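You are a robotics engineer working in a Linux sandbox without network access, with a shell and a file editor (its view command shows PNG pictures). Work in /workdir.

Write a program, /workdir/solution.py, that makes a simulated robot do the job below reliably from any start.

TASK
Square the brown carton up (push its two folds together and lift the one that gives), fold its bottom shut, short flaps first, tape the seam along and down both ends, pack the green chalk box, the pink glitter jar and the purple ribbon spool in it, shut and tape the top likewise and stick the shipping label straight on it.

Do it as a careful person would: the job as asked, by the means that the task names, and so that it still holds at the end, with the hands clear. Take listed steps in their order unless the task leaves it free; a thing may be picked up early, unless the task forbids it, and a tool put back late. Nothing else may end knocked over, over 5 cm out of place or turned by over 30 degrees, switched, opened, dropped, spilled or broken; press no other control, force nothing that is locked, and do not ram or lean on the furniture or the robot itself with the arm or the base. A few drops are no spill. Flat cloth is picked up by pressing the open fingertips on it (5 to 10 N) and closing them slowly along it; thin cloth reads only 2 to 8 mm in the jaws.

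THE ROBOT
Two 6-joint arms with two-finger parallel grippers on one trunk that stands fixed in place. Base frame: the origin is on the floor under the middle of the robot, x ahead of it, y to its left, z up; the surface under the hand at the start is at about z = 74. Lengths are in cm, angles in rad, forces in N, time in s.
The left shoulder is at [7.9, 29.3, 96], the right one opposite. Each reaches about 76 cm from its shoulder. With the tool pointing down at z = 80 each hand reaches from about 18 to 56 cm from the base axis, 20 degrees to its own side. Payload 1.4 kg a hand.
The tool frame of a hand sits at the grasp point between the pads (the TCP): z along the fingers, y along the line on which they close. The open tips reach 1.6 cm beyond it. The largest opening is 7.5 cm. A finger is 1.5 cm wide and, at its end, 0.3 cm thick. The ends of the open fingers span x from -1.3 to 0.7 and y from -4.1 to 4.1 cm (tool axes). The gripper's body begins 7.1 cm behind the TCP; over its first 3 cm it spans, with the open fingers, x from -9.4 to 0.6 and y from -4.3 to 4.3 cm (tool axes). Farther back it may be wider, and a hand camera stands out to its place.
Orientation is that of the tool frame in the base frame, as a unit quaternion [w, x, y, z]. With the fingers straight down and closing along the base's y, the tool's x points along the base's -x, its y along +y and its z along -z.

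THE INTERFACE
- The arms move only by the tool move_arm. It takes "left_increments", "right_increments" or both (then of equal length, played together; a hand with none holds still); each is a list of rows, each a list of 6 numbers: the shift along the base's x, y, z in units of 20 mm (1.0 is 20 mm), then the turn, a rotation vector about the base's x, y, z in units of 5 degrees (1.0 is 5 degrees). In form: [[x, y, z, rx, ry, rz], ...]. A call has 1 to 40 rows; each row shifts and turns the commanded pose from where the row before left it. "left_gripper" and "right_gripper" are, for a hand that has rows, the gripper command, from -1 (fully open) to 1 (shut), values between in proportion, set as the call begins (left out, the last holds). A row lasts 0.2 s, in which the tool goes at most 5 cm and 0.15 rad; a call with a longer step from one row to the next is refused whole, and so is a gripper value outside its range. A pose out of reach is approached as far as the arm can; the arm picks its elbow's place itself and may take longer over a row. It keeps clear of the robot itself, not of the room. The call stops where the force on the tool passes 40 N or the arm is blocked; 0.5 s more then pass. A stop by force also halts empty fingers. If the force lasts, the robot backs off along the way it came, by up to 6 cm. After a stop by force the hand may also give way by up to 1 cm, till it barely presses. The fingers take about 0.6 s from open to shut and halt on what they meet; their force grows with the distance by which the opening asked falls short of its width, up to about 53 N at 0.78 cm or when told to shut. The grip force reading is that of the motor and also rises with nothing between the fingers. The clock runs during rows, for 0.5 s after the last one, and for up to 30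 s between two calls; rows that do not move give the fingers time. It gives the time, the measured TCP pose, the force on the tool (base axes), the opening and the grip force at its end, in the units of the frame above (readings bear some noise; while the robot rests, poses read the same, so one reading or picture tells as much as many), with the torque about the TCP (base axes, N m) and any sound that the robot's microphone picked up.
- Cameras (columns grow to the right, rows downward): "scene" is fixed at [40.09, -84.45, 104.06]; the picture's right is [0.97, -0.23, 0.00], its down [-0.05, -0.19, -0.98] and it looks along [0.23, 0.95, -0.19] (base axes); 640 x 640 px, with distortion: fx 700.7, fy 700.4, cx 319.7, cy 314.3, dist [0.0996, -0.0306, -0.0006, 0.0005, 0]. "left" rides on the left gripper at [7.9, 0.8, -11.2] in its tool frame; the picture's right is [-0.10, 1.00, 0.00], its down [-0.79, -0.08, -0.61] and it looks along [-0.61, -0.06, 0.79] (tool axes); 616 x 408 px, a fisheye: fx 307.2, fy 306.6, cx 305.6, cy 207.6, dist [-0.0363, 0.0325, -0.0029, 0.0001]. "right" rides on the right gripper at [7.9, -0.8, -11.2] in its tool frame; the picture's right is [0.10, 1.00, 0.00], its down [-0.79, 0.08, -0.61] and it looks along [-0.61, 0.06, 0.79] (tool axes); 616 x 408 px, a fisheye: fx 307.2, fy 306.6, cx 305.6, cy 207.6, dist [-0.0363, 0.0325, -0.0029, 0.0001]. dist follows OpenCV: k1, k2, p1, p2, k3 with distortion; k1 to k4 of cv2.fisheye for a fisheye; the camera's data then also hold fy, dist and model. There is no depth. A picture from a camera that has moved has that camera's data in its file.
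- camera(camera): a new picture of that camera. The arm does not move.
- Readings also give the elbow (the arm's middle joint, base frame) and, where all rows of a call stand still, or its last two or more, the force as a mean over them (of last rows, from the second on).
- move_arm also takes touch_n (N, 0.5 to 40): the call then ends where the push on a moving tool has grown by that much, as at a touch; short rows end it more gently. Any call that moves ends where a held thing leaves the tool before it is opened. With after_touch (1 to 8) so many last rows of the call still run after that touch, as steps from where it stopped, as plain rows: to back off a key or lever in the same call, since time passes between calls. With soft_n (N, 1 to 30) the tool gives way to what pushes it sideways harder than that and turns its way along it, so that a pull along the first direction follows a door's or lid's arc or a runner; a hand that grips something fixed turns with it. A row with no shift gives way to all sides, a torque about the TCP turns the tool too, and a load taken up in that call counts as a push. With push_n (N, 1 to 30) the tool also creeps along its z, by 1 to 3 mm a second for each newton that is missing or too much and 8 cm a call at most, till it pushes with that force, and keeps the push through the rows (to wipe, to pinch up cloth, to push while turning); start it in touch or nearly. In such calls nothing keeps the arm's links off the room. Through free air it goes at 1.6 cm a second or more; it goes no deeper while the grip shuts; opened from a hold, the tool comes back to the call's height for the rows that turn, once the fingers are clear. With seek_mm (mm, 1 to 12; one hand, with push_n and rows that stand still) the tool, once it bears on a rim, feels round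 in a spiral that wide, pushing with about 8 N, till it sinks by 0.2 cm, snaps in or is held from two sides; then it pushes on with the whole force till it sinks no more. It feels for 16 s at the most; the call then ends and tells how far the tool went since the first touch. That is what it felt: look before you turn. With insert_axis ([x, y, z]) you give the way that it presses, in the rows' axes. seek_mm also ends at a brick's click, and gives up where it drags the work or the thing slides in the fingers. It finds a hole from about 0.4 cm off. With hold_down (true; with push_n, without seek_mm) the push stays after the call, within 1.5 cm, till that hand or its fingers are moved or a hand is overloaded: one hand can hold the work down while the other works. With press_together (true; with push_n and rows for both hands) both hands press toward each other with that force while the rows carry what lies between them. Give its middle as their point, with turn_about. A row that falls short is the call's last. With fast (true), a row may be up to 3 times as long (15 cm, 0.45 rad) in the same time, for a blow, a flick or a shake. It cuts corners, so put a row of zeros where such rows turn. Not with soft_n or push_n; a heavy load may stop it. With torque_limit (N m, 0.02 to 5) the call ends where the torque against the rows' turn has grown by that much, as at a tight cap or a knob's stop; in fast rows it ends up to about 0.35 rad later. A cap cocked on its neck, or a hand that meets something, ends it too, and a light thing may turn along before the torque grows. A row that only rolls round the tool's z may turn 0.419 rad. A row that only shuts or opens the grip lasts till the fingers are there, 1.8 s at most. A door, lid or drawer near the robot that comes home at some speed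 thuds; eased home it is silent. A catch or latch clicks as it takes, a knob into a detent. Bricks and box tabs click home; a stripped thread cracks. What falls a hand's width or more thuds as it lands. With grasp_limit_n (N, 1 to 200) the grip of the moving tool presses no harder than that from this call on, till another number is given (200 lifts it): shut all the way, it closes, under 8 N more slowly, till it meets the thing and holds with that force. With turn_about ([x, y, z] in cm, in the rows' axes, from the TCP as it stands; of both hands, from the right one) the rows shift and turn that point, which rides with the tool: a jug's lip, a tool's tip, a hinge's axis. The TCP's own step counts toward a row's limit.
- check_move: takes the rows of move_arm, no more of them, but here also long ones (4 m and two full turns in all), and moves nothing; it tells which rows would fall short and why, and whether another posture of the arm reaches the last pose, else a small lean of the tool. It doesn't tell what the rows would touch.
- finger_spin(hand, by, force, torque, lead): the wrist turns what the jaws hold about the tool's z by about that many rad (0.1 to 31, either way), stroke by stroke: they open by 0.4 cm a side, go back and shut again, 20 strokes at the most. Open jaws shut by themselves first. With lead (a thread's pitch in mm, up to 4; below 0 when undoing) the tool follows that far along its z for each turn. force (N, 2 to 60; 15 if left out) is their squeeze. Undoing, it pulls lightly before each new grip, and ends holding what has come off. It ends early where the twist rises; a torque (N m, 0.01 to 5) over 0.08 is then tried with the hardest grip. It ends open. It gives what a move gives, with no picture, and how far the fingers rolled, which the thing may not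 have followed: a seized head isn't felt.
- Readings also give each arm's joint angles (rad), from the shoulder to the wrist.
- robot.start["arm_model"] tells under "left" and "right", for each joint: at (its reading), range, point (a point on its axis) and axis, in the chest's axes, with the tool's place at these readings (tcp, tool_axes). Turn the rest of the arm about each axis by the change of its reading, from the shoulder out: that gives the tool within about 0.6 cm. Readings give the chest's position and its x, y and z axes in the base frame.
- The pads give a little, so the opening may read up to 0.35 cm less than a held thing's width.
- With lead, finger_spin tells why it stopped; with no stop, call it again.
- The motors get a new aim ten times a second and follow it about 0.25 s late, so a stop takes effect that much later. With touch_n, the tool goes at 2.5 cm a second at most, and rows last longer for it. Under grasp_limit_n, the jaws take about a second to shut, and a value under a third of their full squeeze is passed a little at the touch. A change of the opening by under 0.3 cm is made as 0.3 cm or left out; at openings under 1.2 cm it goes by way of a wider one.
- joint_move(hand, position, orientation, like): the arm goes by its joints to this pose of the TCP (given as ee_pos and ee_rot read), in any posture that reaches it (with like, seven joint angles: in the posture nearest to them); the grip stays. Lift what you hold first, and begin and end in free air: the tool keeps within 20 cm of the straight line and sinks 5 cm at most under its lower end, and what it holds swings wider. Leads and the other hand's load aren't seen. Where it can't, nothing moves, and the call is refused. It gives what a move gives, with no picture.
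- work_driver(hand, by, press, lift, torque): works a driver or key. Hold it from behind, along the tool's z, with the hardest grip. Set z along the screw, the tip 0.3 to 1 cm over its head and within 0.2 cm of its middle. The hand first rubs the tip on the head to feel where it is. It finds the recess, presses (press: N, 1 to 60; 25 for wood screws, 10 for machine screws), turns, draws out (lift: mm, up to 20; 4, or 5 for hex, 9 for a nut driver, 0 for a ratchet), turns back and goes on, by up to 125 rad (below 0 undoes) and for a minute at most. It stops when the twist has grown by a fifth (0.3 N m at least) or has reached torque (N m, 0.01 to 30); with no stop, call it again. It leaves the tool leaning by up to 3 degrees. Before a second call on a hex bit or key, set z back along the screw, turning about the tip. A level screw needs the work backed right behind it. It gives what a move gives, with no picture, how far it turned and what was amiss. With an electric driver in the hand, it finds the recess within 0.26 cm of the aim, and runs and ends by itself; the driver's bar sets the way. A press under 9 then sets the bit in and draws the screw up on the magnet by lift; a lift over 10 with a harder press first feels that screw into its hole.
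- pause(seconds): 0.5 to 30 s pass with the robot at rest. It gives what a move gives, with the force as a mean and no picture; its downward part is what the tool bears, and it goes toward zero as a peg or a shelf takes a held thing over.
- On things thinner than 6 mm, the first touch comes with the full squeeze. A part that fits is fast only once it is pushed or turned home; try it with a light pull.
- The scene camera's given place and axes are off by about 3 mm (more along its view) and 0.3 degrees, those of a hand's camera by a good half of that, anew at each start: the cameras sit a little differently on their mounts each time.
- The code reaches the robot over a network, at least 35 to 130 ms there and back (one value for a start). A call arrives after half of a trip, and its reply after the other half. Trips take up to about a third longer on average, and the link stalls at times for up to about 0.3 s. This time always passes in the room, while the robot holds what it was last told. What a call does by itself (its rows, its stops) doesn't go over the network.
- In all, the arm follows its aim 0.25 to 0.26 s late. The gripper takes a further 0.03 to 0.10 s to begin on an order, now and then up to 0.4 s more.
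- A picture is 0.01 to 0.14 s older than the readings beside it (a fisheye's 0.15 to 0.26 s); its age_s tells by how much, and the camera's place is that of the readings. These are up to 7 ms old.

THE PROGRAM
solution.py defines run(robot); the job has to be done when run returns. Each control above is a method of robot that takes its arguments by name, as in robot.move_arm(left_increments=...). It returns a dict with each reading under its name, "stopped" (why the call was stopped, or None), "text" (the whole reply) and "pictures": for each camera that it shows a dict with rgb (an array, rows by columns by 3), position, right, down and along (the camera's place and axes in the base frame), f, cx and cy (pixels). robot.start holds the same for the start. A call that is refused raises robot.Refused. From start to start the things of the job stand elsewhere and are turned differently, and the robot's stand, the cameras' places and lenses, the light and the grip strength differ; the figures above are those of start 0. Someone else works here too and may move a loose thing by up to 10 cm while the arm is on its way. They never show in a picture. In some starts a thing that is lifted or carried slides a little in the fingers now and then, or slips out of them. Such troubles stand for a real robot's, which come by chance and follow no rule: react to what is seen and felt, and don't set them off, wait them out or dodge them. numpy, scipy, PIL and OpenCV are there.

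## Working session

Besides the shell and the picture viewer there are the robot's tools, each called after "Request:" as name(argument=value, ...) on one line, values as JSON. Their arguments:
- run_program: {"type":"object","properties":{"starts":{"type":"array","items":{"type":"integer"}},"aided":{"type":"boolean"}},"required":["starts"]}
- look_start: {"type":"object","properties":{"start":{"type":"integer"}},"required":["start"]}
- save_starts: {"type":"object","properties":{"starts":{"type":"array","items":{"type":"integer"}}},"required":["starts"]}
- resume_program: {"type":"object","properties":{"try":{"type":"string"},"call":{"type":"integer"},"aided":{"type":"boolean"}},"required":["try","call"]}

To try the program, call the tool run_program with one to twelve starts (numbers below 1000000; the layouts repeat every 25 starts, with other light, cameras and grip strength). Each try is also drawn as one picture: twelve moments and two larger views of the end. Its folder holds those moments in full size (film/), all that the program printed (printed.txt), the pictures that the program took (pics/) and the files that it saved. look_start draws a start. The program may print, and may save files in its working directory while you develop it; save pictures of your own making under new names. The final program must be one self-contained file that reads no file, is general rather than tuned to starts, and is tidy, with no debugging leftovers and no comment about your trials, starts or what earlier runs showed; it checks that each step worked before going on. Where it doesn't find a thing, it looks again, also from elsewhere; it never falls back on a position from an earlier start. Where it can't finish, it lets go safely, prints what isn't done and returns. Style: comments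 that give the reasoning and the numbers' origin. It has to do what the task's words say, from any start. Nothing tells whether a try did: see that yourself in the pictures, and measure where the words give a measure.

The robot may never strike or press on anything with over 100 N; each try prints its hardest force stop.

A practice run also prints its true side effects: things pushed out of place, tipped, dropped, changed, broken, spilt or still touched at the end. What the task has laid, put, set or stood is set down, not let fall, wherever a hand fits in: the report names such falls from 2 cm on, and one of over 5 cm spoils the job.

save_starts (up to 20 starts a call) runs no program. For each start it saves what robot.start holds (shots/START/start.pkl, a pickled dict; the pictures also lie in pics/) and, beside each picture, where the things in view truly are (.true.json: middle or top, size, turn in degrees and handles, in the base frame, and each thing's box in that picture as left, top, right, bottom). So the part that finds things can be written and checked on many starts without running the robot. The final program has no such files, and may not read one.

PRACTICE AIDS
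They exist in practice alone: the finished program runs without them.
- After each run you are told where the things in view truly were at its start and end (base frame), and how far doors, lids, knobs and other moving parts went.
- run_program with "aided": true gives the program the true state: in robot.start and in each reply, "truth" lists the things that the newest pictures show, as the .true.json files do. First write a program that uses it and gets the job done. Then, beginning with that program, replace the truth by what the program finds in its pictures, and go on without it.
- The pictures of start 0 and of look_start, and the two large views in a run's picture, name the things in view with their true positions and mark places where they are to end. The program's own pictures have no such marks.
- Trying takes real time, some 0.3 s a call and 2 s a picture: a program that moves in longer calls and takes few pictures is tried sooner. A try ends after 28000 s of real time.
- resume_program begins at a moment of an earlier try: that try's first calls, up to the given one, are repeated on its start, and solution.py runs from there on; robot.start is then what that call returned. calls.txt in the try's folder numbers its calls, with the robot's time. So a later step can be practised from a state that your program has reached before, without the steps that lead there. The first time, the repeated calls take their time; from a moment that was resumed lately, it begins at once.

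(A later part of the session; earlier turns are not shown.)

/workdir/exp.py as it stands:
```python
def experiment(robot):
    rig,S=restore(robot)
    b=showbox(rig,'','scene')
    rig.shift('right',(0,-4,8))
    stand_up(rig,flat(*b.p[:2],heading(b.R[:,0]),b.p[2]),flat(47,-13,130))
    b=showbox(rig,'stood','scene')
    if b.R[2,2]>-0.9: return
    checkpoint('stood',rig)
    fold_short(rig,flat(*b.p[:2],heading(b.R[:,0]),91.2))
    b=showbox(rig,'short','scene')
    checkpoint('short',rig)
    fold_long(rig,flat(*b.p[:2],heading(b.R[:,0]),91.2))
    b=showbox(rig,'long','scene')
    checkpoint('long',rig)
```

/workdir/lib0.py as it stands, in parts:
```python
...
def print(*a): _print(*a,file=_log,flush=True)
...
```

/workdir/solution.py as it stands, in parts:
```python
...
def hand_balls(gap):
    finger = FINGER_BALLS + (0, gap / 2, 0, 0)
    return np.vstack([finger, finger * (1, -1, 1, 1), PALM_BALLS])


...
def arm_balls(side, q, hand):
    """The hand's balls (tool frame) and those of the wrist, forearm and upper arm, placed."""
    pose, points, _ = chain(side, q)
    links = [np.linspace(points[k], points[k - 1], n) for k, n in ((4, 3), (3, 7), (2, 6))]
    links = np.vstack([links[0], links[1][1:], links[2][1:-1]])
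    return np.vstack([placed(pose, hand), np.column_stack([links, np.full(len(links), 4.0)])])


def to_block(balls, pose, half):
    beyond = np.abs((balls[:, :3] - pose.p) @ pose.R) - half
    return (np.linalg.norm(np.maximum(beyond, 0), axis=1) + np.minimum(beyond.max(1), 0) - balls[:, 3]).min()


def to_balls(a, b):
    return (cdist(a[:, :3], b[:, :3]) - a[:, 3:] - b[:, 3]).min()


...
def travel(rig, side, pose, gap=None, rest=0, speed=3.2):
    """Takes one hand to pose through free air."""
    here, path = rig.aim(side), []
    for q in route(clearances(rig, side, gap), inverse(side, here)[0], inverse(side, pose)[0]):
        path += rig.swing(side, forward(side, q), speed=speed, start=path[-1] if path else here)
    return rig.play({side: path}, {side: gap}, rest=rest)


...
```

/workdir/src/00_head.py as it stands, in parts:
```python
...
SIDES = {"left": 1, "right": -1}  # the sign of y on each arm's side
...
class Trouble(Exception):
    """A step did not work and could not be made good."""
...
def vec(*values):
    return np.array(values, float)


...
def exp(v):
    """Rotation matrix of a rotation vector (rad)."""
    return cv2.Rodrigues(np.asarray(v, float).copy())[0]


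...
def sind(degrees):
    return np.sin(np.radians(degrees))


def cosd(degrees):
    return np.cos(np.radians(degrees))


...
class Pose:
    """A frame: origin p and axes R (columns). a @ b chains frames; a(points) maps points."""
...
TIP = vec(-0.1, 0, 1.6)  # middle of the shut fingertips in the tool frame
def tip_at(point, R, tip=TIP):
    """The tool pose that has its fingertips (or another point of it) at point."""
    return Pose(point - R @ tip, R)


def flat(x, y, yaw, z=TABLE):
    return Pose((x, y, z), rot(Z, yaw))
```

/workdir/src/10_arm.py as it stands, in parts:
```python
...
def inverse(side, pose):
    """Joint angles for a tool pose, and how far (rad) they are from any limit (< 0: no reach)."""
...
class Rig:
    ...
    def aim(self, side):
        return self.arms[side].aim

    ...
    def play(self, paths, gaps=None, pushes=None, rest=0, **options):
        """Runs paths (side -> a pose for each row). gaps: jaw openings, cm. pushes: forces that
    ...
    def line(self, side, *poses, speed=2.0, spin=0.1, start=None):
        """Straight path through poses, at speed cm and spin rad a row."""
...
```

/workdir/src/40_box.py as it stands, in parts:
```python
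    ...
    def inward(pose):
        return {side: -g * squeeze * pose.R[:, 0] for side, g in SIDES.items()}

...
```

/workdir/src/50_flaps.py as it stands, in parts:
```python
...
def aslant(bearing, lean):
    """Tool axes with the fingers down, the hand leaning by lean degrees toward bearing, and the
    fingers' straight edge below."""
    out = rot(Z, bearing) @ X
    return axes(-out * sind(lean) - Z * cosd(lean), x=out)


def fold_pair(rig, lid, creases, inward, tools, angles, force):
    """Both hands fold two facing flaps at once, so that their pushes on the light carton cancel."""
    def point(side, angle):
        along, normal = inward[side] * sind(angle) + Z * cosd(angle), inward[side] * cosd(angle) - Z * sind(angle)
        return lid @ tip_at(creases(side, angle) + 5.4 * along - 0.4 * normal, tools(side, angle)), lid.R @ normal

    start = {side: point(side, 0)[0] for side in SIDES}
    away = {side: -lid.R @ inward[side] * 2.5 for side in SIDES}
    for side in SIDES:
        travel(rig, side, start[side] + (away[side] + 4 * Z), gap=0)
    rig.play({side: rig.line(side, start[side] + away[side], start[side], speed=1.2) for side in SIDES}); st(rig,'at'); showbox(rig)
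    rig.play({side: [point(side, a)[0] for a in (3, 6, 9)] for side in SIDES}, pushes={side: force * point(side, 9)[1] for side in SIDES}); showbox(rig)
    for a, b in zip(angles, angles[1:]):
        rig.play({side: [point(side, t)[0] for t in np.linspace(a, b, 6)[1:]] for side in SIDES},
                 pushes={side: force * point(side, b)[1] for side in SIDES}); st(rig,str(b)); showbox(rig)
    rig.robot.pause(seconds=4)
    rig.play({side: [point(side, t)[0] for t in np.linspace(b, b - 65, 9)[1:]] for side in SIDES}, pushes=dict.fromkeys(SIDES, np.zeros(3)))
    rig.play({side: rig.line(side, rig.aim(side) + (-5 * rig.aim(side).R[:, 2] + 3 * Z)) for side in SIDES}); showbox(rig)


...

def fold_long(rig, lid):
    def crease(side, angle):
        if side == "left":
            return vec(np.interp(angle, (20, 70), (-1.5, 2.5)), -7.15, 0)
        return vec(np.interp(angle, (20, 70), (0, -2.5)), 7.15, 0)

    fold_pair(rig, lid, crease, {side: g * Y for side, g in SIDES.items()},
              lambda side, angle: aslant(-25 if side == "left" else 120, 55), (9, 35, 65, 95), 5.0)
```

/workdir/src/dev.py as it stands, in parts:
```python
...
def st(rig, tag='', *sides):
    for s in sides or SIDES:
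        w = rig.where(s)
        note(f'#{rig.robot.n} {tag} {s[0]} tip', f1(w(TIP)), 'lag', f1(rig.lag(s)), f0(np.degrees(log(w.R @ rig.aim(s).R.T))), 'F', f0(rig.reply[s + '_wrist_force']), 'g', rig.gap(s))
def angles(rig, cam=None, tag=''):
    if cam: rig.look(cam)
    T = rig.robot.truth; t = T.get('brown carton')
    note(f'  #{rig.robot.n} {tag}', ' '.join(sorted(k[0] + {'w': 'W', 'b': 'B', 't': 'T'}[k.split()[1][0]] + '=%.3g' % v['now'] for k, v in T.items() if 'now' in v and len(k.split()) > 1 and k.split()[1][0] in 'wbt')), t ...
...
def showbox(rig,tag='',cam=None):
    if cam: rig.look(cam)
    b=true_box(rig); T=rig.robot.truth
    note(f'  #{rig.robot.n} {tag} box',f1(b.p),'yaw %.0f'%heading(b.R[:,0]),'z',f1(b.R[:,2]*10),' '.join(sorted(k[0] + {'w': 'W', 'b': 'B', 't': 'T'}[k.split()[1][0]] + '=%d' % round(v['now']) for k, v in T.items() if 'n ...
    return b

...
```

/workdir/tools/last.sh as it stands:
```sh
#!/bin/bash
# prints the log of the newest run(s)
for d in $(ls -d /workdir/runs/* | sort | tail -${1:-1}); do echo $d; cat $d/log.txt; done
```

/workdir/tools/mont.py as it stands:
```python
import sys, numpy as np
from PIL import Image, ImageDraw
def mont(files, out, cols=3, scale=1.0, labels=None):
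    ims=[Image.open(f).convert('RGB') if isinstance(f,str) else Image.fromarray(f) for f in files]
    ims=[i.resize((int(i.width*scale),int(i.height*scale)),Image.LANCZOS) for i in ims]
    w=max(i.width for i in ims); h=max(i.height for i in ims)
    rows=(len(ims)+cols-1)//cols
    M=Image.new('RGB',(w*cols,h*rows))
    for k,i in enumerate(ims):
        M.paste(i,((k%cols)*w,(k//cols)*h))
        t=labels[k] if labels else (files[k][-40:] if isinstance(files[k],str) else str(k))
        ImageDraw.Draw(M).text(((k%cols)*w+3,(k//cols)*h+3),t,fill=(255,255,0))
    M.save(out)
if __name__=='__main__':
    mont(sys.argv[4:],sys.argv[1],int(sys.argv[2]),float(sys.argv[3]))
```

Request:
resume_program(try="025_start8", call=80, aided=true)

```text
start 8: the program ran to its end; ended at 205 s after 36 calls; force stops 0; side effects: none; picture: runs/041_start8/film.png
truly, at the start (base frame, cm): brown carton middle [47.0, -15.0, 74.2], turned -90.0 degrees; green chalk box middle [43.2, 24.5, 75.2], turned 86.0 degrees; brown carton inside top [42.5, -15.0, 81.3], turned -90.0 degrees; pink glitter jar middle [36.2, 15.4, 75.8], turned -156.0 degrees; purple ribbon spool middle [64.9, 1.5, 75.4], turned -24.0 degrees; shipping label middle [58.8, 12.5, 81.5], turned -90.0 degrees; brown carton left bottom flap middle [38.8, -12.0, 74.8], turned to 0.0 degrees (shut 90.0, open 0.0); brown carton front bottom flap middle [38.4, -15.0, 74.2], turned to 0.0 degrees (shut 90.0, open 0.0); brown carton left wall middle [47.0, -12.0, 74.8], turned to 2.0 degrees (shut 90.0, open 0.0); brown carton back bottom flap middle [38.4, -29.0, 75.1], turned to 0.0 degrees (shut 90.0, open 0.0); brown carton back wall middle [47.0, -29.0, 75.1], turned to 178.0 degrees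 (shut 90.0, open 0.0); brown carton left top flap middle [55.2, -12.0, 74.8], turned to 0.0 degrees (shut 90.0, open 0.0); label feeder middle [62.1, 12.5, 77.7], turned -90.0 degrees; brown carton front top flap middle [55.6, -15.0, 74.2], turned to 0.0 degrees (shut 90.0, open 0.0); brown carton back top flap middle [55.6, -29.0, 75.1], turned to 0.0 degrees (shut 90.0, open 0.0)
truly, at the end (base frame, cm): brown carton middle [32.5, -4.5, 86.1], turned -33.0 degrees; green chalk box middle [43.2, 24.5, 75.2], turned 86.0 degrees; brown carton inside top [36.4, 1.6, 90.6], turned -33.0 degrees; pink glitter jar middle [36.2, 15.4, 75.8], turned -156.0 degrees; purple ribbon spool middle [64.9, 1.5, 75.4], turned -24.0 degrees; shipping label middle [58.8, 12.5, 81.5], turned -90.0 degrees; brown carton back bottom flap middle [46.1, 1.6, 94.7], turned to -10.0 degrees (shut 90.0, open 0.0); brown carton front bottom flap middle [32.5, -4.5, 94.8], turned to -0.9 degrees (shut 90.0, open 0.0); brown carton right bottom flap middle [47.4, -6.8, 94.3], turned to 9.2 degrees (shut 90.0, open 0.0); brown carton left bottom flap middle [30.7, 3.8, 94.4], turned to 1.1 degrees (shut 90.0, open 0.0); brown carton back wall middle [45.7, 1.1, 86.1], turned to 125.3 degrees (shut 90.0, open 0.0); brown carton right wall middle [47.6, -7.3, 86.1], turned to 54.7 degrees (shut 90.0, open 0.0); brown carton left wall middle [30.7, 3.9, 86.1], turned to 54.7 degrees (shut 90.0, open 0.0); brown carton back top flap middle [45.7, 1.1, 77.5], turned to -0.6 degrees (shut 90.0, open 0.0); brown carton right top flap middle [47.6, -7.3, 77.9], turned to -0.0 degrees (shut 90.0, open 0.0); brown carton front top flap middle [32.6, -4.5, 77.5], turned to 0.2 degrees (shut 90.0, open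 0.0)
truly, parts that move: brown carton left bottom flap turns from 90 (shut) to 0 (open) degrees: 0 at the start, -0.5 to 13.7 on the way, 1.1 at the end; brown carton front bottom flap turns from 90 (shut) to 0 (open) degrees: 0 at the start, -12.2 to 2.6 on the way, -0.9 at the end; brown carton left wall turns from 90 (shut) to 0 (open) degrees: 2 at the start, 2 to 88.3 on the way, 54.7 at the end; brown carton back bottom flap turns from 90 (shut) to 0 (open) degrees: 0 at the start, -23.6 to 0.5 on the way, -10 at the end; brown carton back wall turns from 90 (shut) to 0 (open) degrees: 178 at the start, 91.7 to 178 on the way, 125.3 at the end; brown carton left top flap turns from 90 (shut) to 0 (open) degrees: 0 at the start, 0 to 6.4 on the way, 2.2 at the end; brown carton front top flap turns from 90 (shut) to 0 (open) degrees: 0 at the start, -2.6 to 2.3 on the way, 0.2 at the end; brown carton back top flap turns from 90 (shut) to 0 (open) degrees: 0 at the start, -2.6 to 0 on the way, -0.6 at the end
```

```bash
cd /workdir; tools/last.sh
```

```text
/workdir/runs/041_start8
  #81  box 43.4 -4.4 81.4 yaw 78 z 9.8 -2.0 0.0 bB=0 bT=-1 fB=1 fT=0 lB=0 lT=6 rB=0 rT=0 rW=88
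[(-32, 32, 0, 'left', 130, 1), (148, 32, 90, 'left', 135, 1), (-29, 29, 0, 'right', 55, -1), (126, 26, 76, 'right', 85, -1), (135, 29, 82, 'right', 105, -1), (78, 90, 84, 'right', 115, -1)]
#85 in l tip 36.1 -3.7 88.1 lag -0.0 0.4 -0.4 (-1 0 1) F (-2 1 2) g 6.04
  #85  box 43.4 -4.4 81.4 yaw 78 z 9.8 -2.0 0.0 bB=0 bT=-1 fB=1 fT=0 lB=0 lT=6 rB=0 rT=0 rW=88
#86 shut l tip 36.5 -4.1 91.8 lag 0.4 0.0 1.0 (-2 -4 0) F (0 0 -2) g 0.27
  #86  box 43.0 -4.3 82.4 yaw 79 z 9.8 -1.9 -1.0 bB=-22 bT=-1 fB=1 fT=2 lB=0 lT=6 rB=0 rT=0 rW=85
#87 most l tip 53.1 -8.7 97.1 lag -0.1 0.7 -0.5 (1 0 1) F (4 -3 3) g 0.26
  #88  box 47.3 -12.2 88.6 yaw 131 z 1.3 1.1 -9.9 bB=-8 bT=-1 fB=1 lB=0 lT=6 rB=0 rT=0 rW=85
#89 foot l tip 53.2 -8.8 94.2 lag -0.0 0.6 0.6 (0 -1 1) F (6 -5 5) g 0.26
  #89  box 46.3 -12.4 86.2 yaw 130 z 0.0 -0.1 -10.0 bB=0 bT=-1 fB=1 lB=0 lT=6 rB=0 rT=0 rW=82
#90 end l tip 53.2 -8.8 94.2 lag -0.0 0.6 0.6 (0 -1 1) F (4 -4 4) g 0.26
  #90  box 46.3 -12.4 86.2 yaw 130 z 0.0 -0.1 -10.0 bB=0 bT=-1 fB=1 lB=0 lT=6 rB=0 rT=0 rW=82
  #91  box 46.3 -12.5 86.1 yaw 130 z 0.0 -0.0 -10.0 bB=-5 bT=-1 fB=1 lB=0 lT=6 rB=0 rT=0 rW=82
  #93 stood box 46.3 -12.5 86.1 yaw 130 z 0.0 -0.0 -10.0 bB=-5 bT=-1 fB=1 lB=0 lT=6 rB=0 rT=0 rW=82
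CKPT stood 93 161.8
#96 at l tip 39.2 -3.9 95.5 lag -0.2 0.5 -0.7 (1 0 1) F (-3 2 0) g 0.0
#96 at r tip 53.2 -20.5 95.8 lag 0.1 0.0 -0.4 (0 0 1) F (7 -2 2) g 0.0
  #96  box 46.2 -12.4 86.1 yaw 130 z -0.0 0.0 -10.0 bB=-5 fB=1 fT=2 lB=0 lT=6 rB=0 rT=0 rW=82
  #97  box 43.7 -14.4 86.1 yaw 145 z 0.1 -0.1 -10.0 bB=-5 bT=-1 fB=0 lB=6 lT=6 rB=5 rT=0 rW=64
#98 40 l tip 42.1 -7.3 95.8 lag 0.3 -0.2 0.6 (-2 -2 1) F (-2 2 4) g 0.0
#98 40 r tip 50.1 -17.8 94.2 lag -0.7 0.0 -1.0 (0 2 0) F (7 -3 2) g 0.0
  #98  box 42.9 -13.3 86.1 yaw 145 z 0.1 -0.4 -10.0 bB=-10 bT=0 fB=-1 lB=4 lT=5 rB=6 rT=0 rW=44
#99 70 l tip 43.3 -8.7 94.4 lag 0.4 -0.2 1.4 (-2 -2 2) F (-6 7 6) g 0.0
#99 70 r tip 49.2 -17.0 92.2 lag -0.4 -0.6 -0.8 (-1 2 0) F (1 -2 4) g 0.0
  #99  box 43.6 -13.0 86.2 yaw 144 z 0.1 -0.7 -10.0 bB=-17 bT=-1 fB=-4 lB=6 lT=4 rB=10 rT=0 rW=30
#100 105 l tip 43.8 -9.4 93.2 lag 0.7 -0.6 3.4 (-3 -4 1) F (-8 8 11) g 0.0
#100 105 r tip 49.8 -17.4 89.9 lag 0.4 -1.2 0.1 (-1 -1 -1) F (-6 -4 4) g 0.0
  #100  box 44.0 -12.1 86.2 yaw 137 z 0.2 0.6 -10.0 bB=-20 bT=-3 fB=-9 fT=-3 lB=10 rB=16 rT=0 rW=23
#101 148 l tip 43.5 -8.8 92.0 lag 1.7 -1.7 5.6 (-6 -7 1) F (-3 4 15) g 0.0
#101 148 r tip 52.3 -18.7 88.2 lag 1.5 -0.9 1.8 (0 -4 0) F (-6 -1 6) g 0.0
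  #101  box 44.1 -11.8 86.2 yaw 137 z 0.3 0.7 -10.0 bB=-22 bT=-1 fB=-12 fT=-3 lB=14 rB=22 rT=0 rW=22
  #104  box 40.1 -11.1 88.1 yaw 137 z -0.4 2.5 -9.7 bB=-20 bT=-1 fB=-1 fT=-1 lB=4 lT=4 rB=9 rW=62
  #105 short box 40.1 -11.1 88.1 yaw 137 z -0.4 2.5 -9.7 bB=-20 bT=-1 fB=-1 fT=-1 lB=4 lT=4 rB=9 rW=62
CKPT short 105 185.4
#108 at l tip 46.8 -6.3 96.7 lag 0.4 0.4 0.1 (0 -1 2) F (4 -2 2) g 0.0
#108 at r tip 35.0 -16.7 96.4 lag 0.1 -0.1 -0.2 (0 0 0) F (-4 0 -1) g 0.0
  #108  box 45.3 -9.3 87.6 yaw 123 z -0.2 2.5 -9.7 bB=-17 bT=-1 fB=-1 fT=-1 lB=3 lT=4 rB=9 rW=44
  #109  box 43.2 -11.1 87.6 yaw 128 z -0.5 2.8 -9.6 bB=-18 bT=-1 fB=1 fT=-1 lB=1 lT=4 rB=9 rW=42
#110 35 l tip 42.7 -9.0 96.1 lag -0.6 -0.9 0.3 (-2 -1 -1) F (5 -1 4) g 0.0
#110 35 r tip 38.2 -15.0 95.2 lag 0.5 -0.1 -0.7 (-1 -1 0) F (-4 -2 -1) g 0.0
  #110  box 41.7 -10.6 87.1 yaw 123 z -0.2 2.5 -9.7 bB=-19 bT=-1 fB=3 fT=-2 lB=0 lT=4 rB=9 rW=30
#111 65 l tip 40.3 -8.5 94.3 lag 0.1 -0.6 0.5 (-2 -2 0) F (5 -2 5) g 0.0
#111 65 r tip 40.0 -14.8 92.4 lag -0.1 -0.3 -1.5 (-2 1 0) F (-2 -1 1) g 0.0
  #111  box 40.8 -9.9 86.4 yaw 105 z 2.2 1.9 -9.6 bB=-20 bT=-1 fB=-1 fT=0 lB=2 rB=9 rT=0 rW=14
#112 95 l tip 40.5 -9.0 94.0 lag 1.0 -0.8 2.8 (-4 -4 1) F (-1 1 12) g 0.0
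#112 95 r tip 39.4 -15.1 88.8 lag -1.3 -1.0 -2.4 (-3 5 -1) F (-1 0 1) g 0.0
  #112  box 41.0 -10.0 86.3 yaw 104 z 1.8 1.6 -9.7 bB=-18 bT=-1 fB=-4 fT=0 lB=4 rB=9 rT=0 rW=8
  #115  box 40.1 -2.0 86.1 yaw 134 z 0.2 0.2 -10.0 bB=-10 bT=-1 fB=-1 fT=0 lB=1 rB=9 rT=0 rW=55
  #116 long box 40.1 -2.0 86.1 yaw 134 z 0.2 0.2 -10.0 bB=-10 bT=-1 fB=-1 fT=0 lB=1 rB=9 rT=0 rW=55
CKPT long 116 204.6
```

```bash
cd /workdir
python3 - <<'E'
s=open('/workdir/src/50_flaps.py').read()
a=s.index('def fold_pair'); b=s.index('def fold_long')
s=s[:a]+'''def fold_pair(rig, lid, creases, inward, tools, angles, force, gaps):
    """Both hands fold two facing flaps at once, so that their pushes on the light carton cancel."""
    def point(side, angle):
        along, normal = inward[side] * sind(angle) + Z * cosd(angle), inward[side] * cosd(angle) - Z * sind(angle)
        R, tip = tools(side, angle)
        return lid @ tip_at(creases(side, angle) + 5.4 * along - 0.2 * normal, R, tip), lid.R @ normal

    start = {side: point(side, 0)[0] for side in SIDES}
    away = {side: -lid.R @ inward[side] * 1.5 for side in SIDES}
    for side in SIDES:
        travel(rig, side, start[side] + (away[side] + 4 * Z), gap=gaps[side])
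    rig.play({side: rig.line(side, start[side] + away[side], start[side], speed=0.8) for side in SIDES}); st(rig,'at'); showbox(rig)
    rig.play({side: [point(side, a)[0] for a in (3, 6, 9)] for side in SIDES}, pushes={side: force * point(side, 9)[1] for side in SIDES}); showbox(rig)
    for a, b in zip(angles, angles[1:]):
        rig.play({side: [point(side, t)[0] for t in np.linspace(a, b, 6)[1:]] for side in SIDES},
                 pushes={side: force * point(side, b)[1] for side in SIDES}); st(rig,str(b)); showbox(rig)
        if abs(rig.robot.truth.get('right wall',{'now':90})['now']-90)>25: raise Trouble('shear')
    rig.robot.pause(seconds=4)
    rig.play({side: [point(side, t)[0] for t in np.linspace(b, b - 65, 9)[1:]] for side in SIDES}, pushes=dict.fromkeys(SIDES, np.zeros(3)))
    rig.play({side: rig.line(side, rig.aim(side) + (-5 * rig.aim(side).R[:, 2] + 3 * Z)) for side in SIDES}); showbox(rig)


def fold_short(rig, lid):
    def tool(side, angle):
        if side == "left":
            return aslant(0, np.interp(angle, (0, 45, 105, 150), (85, 50, 45, 25))), TIP
        return aslant(95, np.interp(angle, (0, 90, 150), (25, 25, 22))), vec(0.2, -1.75, 1.6)

    fold_pair(rig, lid, lambda side, angle: vec(10.17 * SIDES[side], 0, -0.4), {side: -g * X for side, g in SIDES.items()},
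              tool, (9, 25, 45, 70, 105, 148), 3.0, {"left": 3.0, "right": 3.5})


'''+s[b:]
s=s.replace('''aslant(-25 if side == "left" else 120, 55), (9, 35, 65, 95), 5.0)''','''(aslant(-25 if side == "left" else 120, 55), TIP), (9, 35, 65, 95), 5.0, dict.fromkeys(SIDES, 0))''')
open('/workdir/src/50_flaps.py','w').write(s)
E
cat > /tmp/s4.py <<'E'
exec(open('/workdir/tools/dev.py').read())
def fold_pair(rig, lid, creases, inward, tools, angles, force, gaps):
    for a in (0,)+angles:
        S={};M={};C={}
        for side in SIDES:
            along, normal = inward[side] * sind(a) + Z * cosd(a), inward[side] * cosd(a) - Z * sind(a)
            q,M[side]=inverse(side,lid @ tip_at(creases(side, a) + 5.4 * along - 0.2 * normal, *tools(side, a)))
            S[side]=arm_balls(side,q,hand_balls(gaps[side])); C[side]=min(to_block(S[side],lid@Pose((0,g*7.15,1)),vec(10,0.2,6)) for g in (1,-1))
        print(a,'m %.2f %.2f gap %.1f long %.1f %.1f'%(M['left'],M['right'],to_balls(S['left'],S['right']),C['left'],C['right']))
print(aslant(95,25))
for z in (91.2,):
    fold_short(None,flat(47,-13,130,z))
E
python3 /tmp/s4.py
```

```text
[[-0.08  1.    0.04]
 [ 0.9   0.09 -0.42]
 [-0.42 -0.   -0.91]]
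0 m 0.52 0.42 gap 15.6 long 4.7 4.6
9 m 0.71 0.43 gap 13.9 long 4.4 4.6
25 m 0.98 0.48 gap 10.8 long 3.8 4.4
45 m 1.28 0.55 gap 5.4 long 3.1 3.8
70 m 1.16 0.64 gap 2.3 long 2.5 3.0
105 m 1.13 0.75 gap 1.2 long 2.2 1.5
148 m 0.60 0.78 gap 2.2 long 2.1 0.1
```

```bash
cd /workdir && ls && wc -l src/*.py && cat src/00_head.py src/10_arm.py
```

```text
build.py
exp.py
lib0.py
pics
runs
shots
solution.py
src
start0
tools
view
  106 src/00_head.py
  261 src/10_arm.py
   95 src/15_room.py
   86 src/20_view.py
  126 src/30_calib.py
  100 src/40_box.py
   53 src/50_flaps.py
  105 src/dev.py
  932 total
"""Square, tape, pack, seal and label a shipping carton with two soft arms."""
import cv2
import numpy as np
from scipy.ndimage import gaussian_filter, map_coordinates
from scipy.optimize import least_squares
from scipy.spatial.distance import cdist
from scipy.spatial.transform import Rotation

TABLE = 74.0  # height of the work top, cm
SIDES = {"left": 1, "right": -1}  # the sign of y on each arm's side
OTHER = {"left": "right", "right": "left"}


class Trouble(Exception):
    """A step did not work and could not be made good."""


# ---------------------------------------------------------------- geometry

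def vec(*values):
    return np.array(values, float)


X, Y, Z = np.eye(3)
DOWN = np.diag([-1.0, 1.0, -1.0])  # fingers down, closing along the base's y


def unit(v):
    v = np.asarray(v, float)
    return v / np.linalg.norm(v)


def exp(v):
    """Rotation matrix of a rotation vector (rad)."""
    return cv2.Rodrigues(np.asarray(v, float).copy())[0]


def log(R):
    return Rotation.from_matrix(R).as_rotvec()


def rot(axis, degrees):
    return exp(unit(axis) * np.radians(degrees))


def sind(degrees):
    return np.sin(np.radians(degrees))


def cosd(degrees):
    return np.cos(np.radians(degrees))


def heading(v):
    return np.degrees(np.arctan2(v[1], v[0]))


def wrap(degrees, period=360.0):
    return (degrees + period / 2) % period - period / 2


def axes(z, x=None, y=None):
    """Tool orientation with the fingers along z, and x (or y) as near as can be to the one given."""
    z = unit(z)
    if x is not None:
        x = unit(x - z * (x @ z))
        return np.column_stack([x, np.cross(z, x), z])
    y = unit(y - z * (y @ z))
    return np.column_stack([np.cross(y, z), y, z])


class Pose:
    """A frame: origin p and axes R (columns). a @ b chains frames; a(points) maps points."""

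    def __init__(self, p=(0, 0, 0), R=np.eye(3)):
        self.p, self.R = np.array(p, float), np.array(R, float)

    def __matmul__(self, other):
        return Pose(self(other.p), self.R @ other.R)

    def __call__(self, points):
        return np.asarray(points, float) @ self.R.T + self.p

    def __add__(self, shift):
        return Pose(self.p + shift, self.R)

    def inv(self):
        return Pose(-self.R.T @ self.p, self.R.T)

    def turned(self, R, about):
        return Pose(about + R @ (self.p - about), R @ self.R)

    def toward(self, other, t):
        return Pose(self.p + t * (other.p - self.p), exp(t * log(other.R @ self.R.T)) @ self.R)


TIP = vec(-0.1, 0, 1.6)  # middle of the shut fingertips in the tool frame


def tip_at(point, R, tip=TIP):
    """The tool pose that has its fingertips (or another point of it) at point."""
    return Pose(point - R @ tip, R)


def flat(x, y, yaw, z=TABLE):
    return Pose((x, y, z), rot(Z, yaw))


# ---------------------------------------------------------------- the arms
# Link lengths and joint ranges are those of robot.start["arm_model"], reduced to
# the six joints that move: turret, shoulder, elbow, wrist pitch, wrist swing, roll.

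UPPER, FORE, FORE_BEND = 26.4, np.hypot(24.5, 6.0), np.arctan2(6.0, 24.5)
WRIST, HAND, HAND_SIDE = 7.4, 16.63, 4.4
LOW = vec(-2.583, -1.536, 0.035, -1.536, 0.035, -2.059)
HIGH = vec(3.019, 2.059, 3.054, 1.536, 3.107, 2.059)
AHEAD = np.array([[0, 0, 1.0], [0, 1, 0], [-1, 0, 0]])  # the tool with a straight wrist
# The servos act as springs (N m/rad: force reading against lag) with dry friction
# (N m: lag at rest times stiffness). Both are fed forward.
STIFFNESS = vec(80, 80, 80, 10, 10, 10)
FRICTION = vec(0.33, 1.05, 0.8, 0.105, 0.095, 0.07)
# Beyond the encoders the links bend (rad per N m) and have a little play (rad).
BENDING = np.radians([0.1, 0.11, 0.06, 0.45, 0.45, 0.45])
PLAY = np.radians([0.16, 0.04, 0.04, 0.03, 0.07, 0.0])
CAMERA = vec(7.9, 0, -11.2)  # about where a hand's camera sits in the tool frame


def inverse(side, pose):
    """Joint angles for a tool pose, and how far (rad) they are from any limit (< 0: no reach)."""
    g, R = SIDES[side], pose.R
    w = pose.p - HAND * R[:, 2] - HAND_SIDE * R[:, 0] - (6, 30 * g, 96)
    turret = np.arctan2(w[1], w[0])
    c, s = np.cos(turret), np.sin(turret)
    M = np.array([[c, s, 0], [-s, c, 0], [0, 0, 1]]) @ R @ AHEAD.T
    swing, roll = np.arcsin(np.clip(M[1, 0], -1, 1)), np.arctan2(-M[1, 2], M[1, 1])
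    pitch = (np.arctan2(-M[2, 0], M[0, 0]) + np.pi / 2) % (2 * np.pi) - np.pi / 2
    r, h = np.hypot(w[0], w[1]) - 2 - WRIST * np.cos(pitch), w[2] + WRIST * np.sin(pitch)
    span = np.hypot(r, h)
    bend = np.arccos(np.clip((span ** 2 - UPPER ** 2 - FORE ** 2) / (2 * UPPER * FORE), -1, 1))
    shoulder = np.arctan2(r, h) - np.arctan2(FORE * np.sin(bend), UPPER + FORE * np.cos(bend))
    elbow = bend + FORE_BEND
    q = vec(-g * turret, shoulder, elbow, pitch + np.pi / 2 - shoulder - elbow,
            np.pi / 2 + g * swing, -g * roll)
    return q, min((q - LOW).min(), (HIGH - q).min(), (UPPER + FORE - span) / 10)


def chain(side, q):
    """The tool pose, and a point on each joint's axis and its direction."""
    g = SIDES[side]
    out, across = vec(np.cos(q[0]), -g * np.sin(q[0]), 0), vec(g * np.sin(q[0]), np.cos(q[0]), 0)
    base = vec(6, 30 * g, 96)
    shoulder = base + 2 * out
    elbow = shoulder + UPPER * (np.sin(q[1]) * out + np.cos(q[1]) * Z)
    lean = q[1] + q[2] - FORE_BEND
    wrist = elbow + FORE * (np.sin(lean) * out + np.cos(lean) * Z)
    lean = q[1] + q[2] + q[3]
    ahead = np.sin(lean) * out + np.cos(lean) * Z
    up = np.cross(ahead, across)
    hub = wrist + WRIST * ahead
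    z = np.sin(q[4]) * ahead - g * np.cos(q[4]) * across
    y0 = np.cross(up, z)
    x, y = -np.cos(q[5]) * up - g * np.sin(q[5]) * y0, np.cos(q[5]) * y0 - g * np.sin(q[5]) * up
    pose = Pose(hub + HAND * z + HAND_SIDE * x, np.column_stack([x, y, z]))
    return (pose, np.array([base, shoulder, elbow, wrist, hub, hub]),
            np.array([-g * Z, across, across, across, g * up, -g * z]))


def forward(side, q):
    return chain(side, q)[0]


def torques(side, q, force, point):
    """Joint torques (N m) of a force (N, base axes) at a point of the tool (tool frame)."""
    pose, points, directions = chain(side, q)
    return (np.cross(pose(point) - points, force) * directions).sum(1) / 100


def own_weight(side, q):
    """Joint torques of the arm's own weight; rough masses, as they only scale BENDING."""
    pose, points, directions = chain(side, q)
    places = [points[1:3].mean(0), points[2:4].mean(0), points[3:5].mean(0), points[4],
              points[4] + 7 * pose.R[:, 2]]
    total = np.zeros(6)
    for carried_by, mass, place in zip((2, 3, 4, 4, 6), (1.4, 1.0, 0.45, 0.35, 0.75), places):
        moment = (np.cross(place - points, -9.81 * mass * Z) * directions).sum(1) / 100
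        total[:carried_by] += moment[:carried_by]
    return total


class Arm:
    """One arm: what it is told, where it is meant to be, and how its readings err."""

    def __init__(self, side):
        self.side = side
        self.error = np.zeros(15)  # joint zeros (rad), hand mount (cm, rad), arm's foot (cm)
        self.told = None  # the robot's commanded pose
        self.aim = None  # where the tool is truly meant to be
        self.read = None  # joint readings at the last reply
        self.way = np.zeros(6)  # way in which each joint last went, -1 to 1
        self.trim = np.zeros(6)  # what settling has added to the joint commands
        self.weight, self.weight_at = 0.0, np.zeros(3)  # N, and its place in the tool frame
        self.held = np.zeros((0, 4))  # balls (tool frame) round what the hand carries
        self.push, self.push_at = np.zeros(3), TIP  # force that the tool is to exert

    def load(self, q, push):
        return (torques(self.side, q, -self.weight * Z, self.weight_at)
                - torques(self.side, q, push, self.push_at))

    def flex(self, q, push):
        return BENDING * (own_weight(self.side, q) + self.load(q, push)) - PLAY * self.way

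    def true_pose(self, q, flex, error=None):
        e = self.error if error is None else error
        return forward(self.side, q + e[:6] + flex) @ Pose(e[6:9], exp(e[9:12])) + e[12:]

    def where(self):
        return self.true_pose(self.read, self.flex(self.read, self.push))

    def joints(self, pose, push=None):
        """The readings at which the tool is truly at pose, and their margin to the limits."""
        e = self.error
        q, margin = inverse(self.side, (pose + -e[12:]) @ Pose(e[6:9], exp(e[9:12])).inv())
        reach = margin if q[2] < FORE_BEND + 0.6 else 1.0
        q = q - e[:6] - self.flex(q, self.push if push is None else push)
        return q, min(reach, (q - LOW).min(), (HIGH - q).min())

    def command(self, q, push):
        """Joint commands that hold the readings q against friction and load."""
        return q + self.trim + (FRICTION * self.way - self.load(q, push)) / STIFFNESS


class Rig:
    """Moves both arms in true coordinates."""

    def __init__(self, robot):
        self.robot = robot
        self.arms = {side: Arm(side) for side in SIDES}
        self.room = {}  # name -> (pose, half sizes) of the things on the table
        self.take(robot.start)
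        for side, arm in self.arms.items():
            arm.told, arm.aim = self.reading(side), arm.where()

    def reading(self, side):
        w, x, y, z = self.reply[side + "_ee_rot"]
        return Pose(self.reply[side + "_ee_pos"], Rotation.from_quat([x, y, z, w]).as_matrix())

    def take(self, reply):
        self.reply = reply
        for side, arm in self.arms.items():
            arm.read = inverse(side, self.reading(side))[0]

    def where(self, side):
        return self.arms[side].where()

    def aim(self, side):
        return self.arms[side].aim

    def gap(self, side):
        return self.reply[side + "_finger_gap"]

    def margin(self, side, pose):
        return self.arms[side].joints(pose)[1]

    def play(self, paths, gaps=None, pushes=None, rest=0, **options):
        """Runs paths (side -> a pose for each row). gaps: jaw openings, cm. pushes: forces that
        the tools are to exert by the last row. Returns None, or why the robot stopped short."""
        count = max(len(path) for path in paths.values())
        told = {}
        for side, path in paths.items():
            arm = self.arms[side]
            first, last = arm.push, np.asarray((pushes or {}).get(side, arm.push), float)
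            before, told[side] = arm.joints(arm.aim)[0], []
            for k in range(count + rest):
                push = first + (last - first) * min(1, (k + 1) / count)
                q = arm.joints(path[min(k, len(path) - 1)], push)[0]
                arm.way = np.clip(arm.way + (q - before) / 0.002, -1, 1)
                before = q
                told[side].append(forward(side, np.clip(arm.command(q, push), LOW + 0.015, HIGH - 0.015)))
            arm.aim, arm.push = path[-1], last
        return self.send(told, gaps, **options)

    def send(self, told, gaps=None, **options):
        rows = {side: [] for side in told}
        for poses in zip(*told.values()):
            steps = {}
            for side, pose in zip(told, poses):
                arm = self.arms[side]
                steps[side] = np.r_[pose.p - arm.told.p, log(pose.R @ arm.told.R.T)]
                arm.told = pose
            # A row may go 5 cm and 0.15 rad at most; longer ones are split.
            parts = max(int(max(np.linalg.norm(s[:3]) / 4.9, np.linalg.norm(s[3:]) / 0.148)) + 1
                        for s in steps.values())
            for side, step in steps.items():
                rows[side] += [(np.r_[step[:3] / 2, np.degrees(step[3:]) / 5] / parts).tolist()] * parts
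        for first in range(0, len(rows[side]), 40):
            call = dict(options)
            for side in told:
                call[side + "_increments"] = rows[side][first:first + 40]
                if gaps and gaps.get(side) is not None:
                    call[side + "_gripper"] = float(np.clip(1 - 2 * gaps[side] / 7.5, -1, 1))
            self.take(self.robot.move_arm(**call))
            why = self.reply["stopped"] or " ".join(
                str(text) for name, text in self.reply.items() if "out of reach" in name)
            if why:
                # The robot has moved its commanded pose back to the tool.
                for side in told:
                    arm = self.arms[side]
                    arm.told, arm.trim, arm.way = self.reading(side), np.zeros(6), np.zeros(6)
                    arm.aim = arm.where()
                return why
        return None

    def line(self, side, *poses, speed=2.0, spin=0.1, start=None):
        """Straight path through poses, at speed cm and spin rad a row."""
        path, a = [], start or self.aim(side)
        for b in poses:
            n = int(np.ceil(max(np.linalg.norm(b.p - a.p) / speed, np.linalg.norm(log(b.R @ a.R.T)) / spin, 1)))
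            path += [a.toward(b, k / n) for k in range(1, n + 1)]
            a = b
        return path

    def swing(self, side, pose, speed=3.5, spin=0.13, start=None):
        """Path on which the joints turn evenly: it never leaves their ranges."""
        a, b = inverse(side, start or self.aim(side))[0], inverse(side, pose)[0]
        fine = [forward(side, a + (b - a) * t) for t in np.linspace(0, 1, 9)]
        n = 8 * max(max(np.linalg.norm(v.p - u.p) / speed, np.linalg.norm(log(v.R @ u.R.T)) / spin)
                    for u, v in zip(fine, fine[1:]))
        n = max(1, int(np.ceil(n)))
        return [forward(side, a + (b - a) * k / n) for k in range(1, n)] + [pose]

    def go(self, side, *poses, speed=2.0, spin=0.1, gap=None, push=None, **options):
        return self.play({side: self.line(side, *poses, speed=speed, spin=spin)}, {side: gap},
                         None if push is None else {side: push}, **options)

    def shift(self, side, by, **options):
        return self.go(side, self.aim(side) + np.asarray(by, float), **options)

    def grip(self, side, gap, **options):
        return self.play({side: [self.aim(side)]}, {side: gap}, rest=2, **options)

    def lag(self, side, point=TIP):
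        """How far a point of the tool is from where it is meant to be."""
        return self.where(side)(point) - self.aim(side)(point)

    def settle(self, *sides, within=0.12, point=TIP, tries=3):
        """In free air: trims the joint commands till the tools are where they are meant to be."""
        for _ in range(tries):
            told = {}
            for side in sides:
                if np.linalg.norm(self.lag(side, point)) > within:
                    arm = self.arms[side]
                    q = arm.joints(arm.aim)[0]
                    miss = q - arm.read
                    way = np.where(np.abs(miss) > 0.0015, np.sign(miss), arm.way)
                    # A joint that must go on is told to go farther; one that must turn back
                    # has its friction fed the other way, and keeps half of what it overshot.
                    arm.trim += np.where(np.abs(miss) > 0.0015, np.where(way * arm.way > 0, 1.0, 0.3), 0) * miss
                    arm.way = way
                    told[side] = [forward(side, np.clip(arm.command(q, arm.push), LOW + 0.015, HIGH - 0.015))] * 2
            if not told:
                break
            self.send(told)

    def look(self, name):
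        """A picture, with a hand camera's place made good by the arm's calibration."""
        picture = self.robot.camera(camera=name)["pictures"][name]
        return View(picture, self.arms.get(name), self.reading(name) if name in SIDES else None)
```

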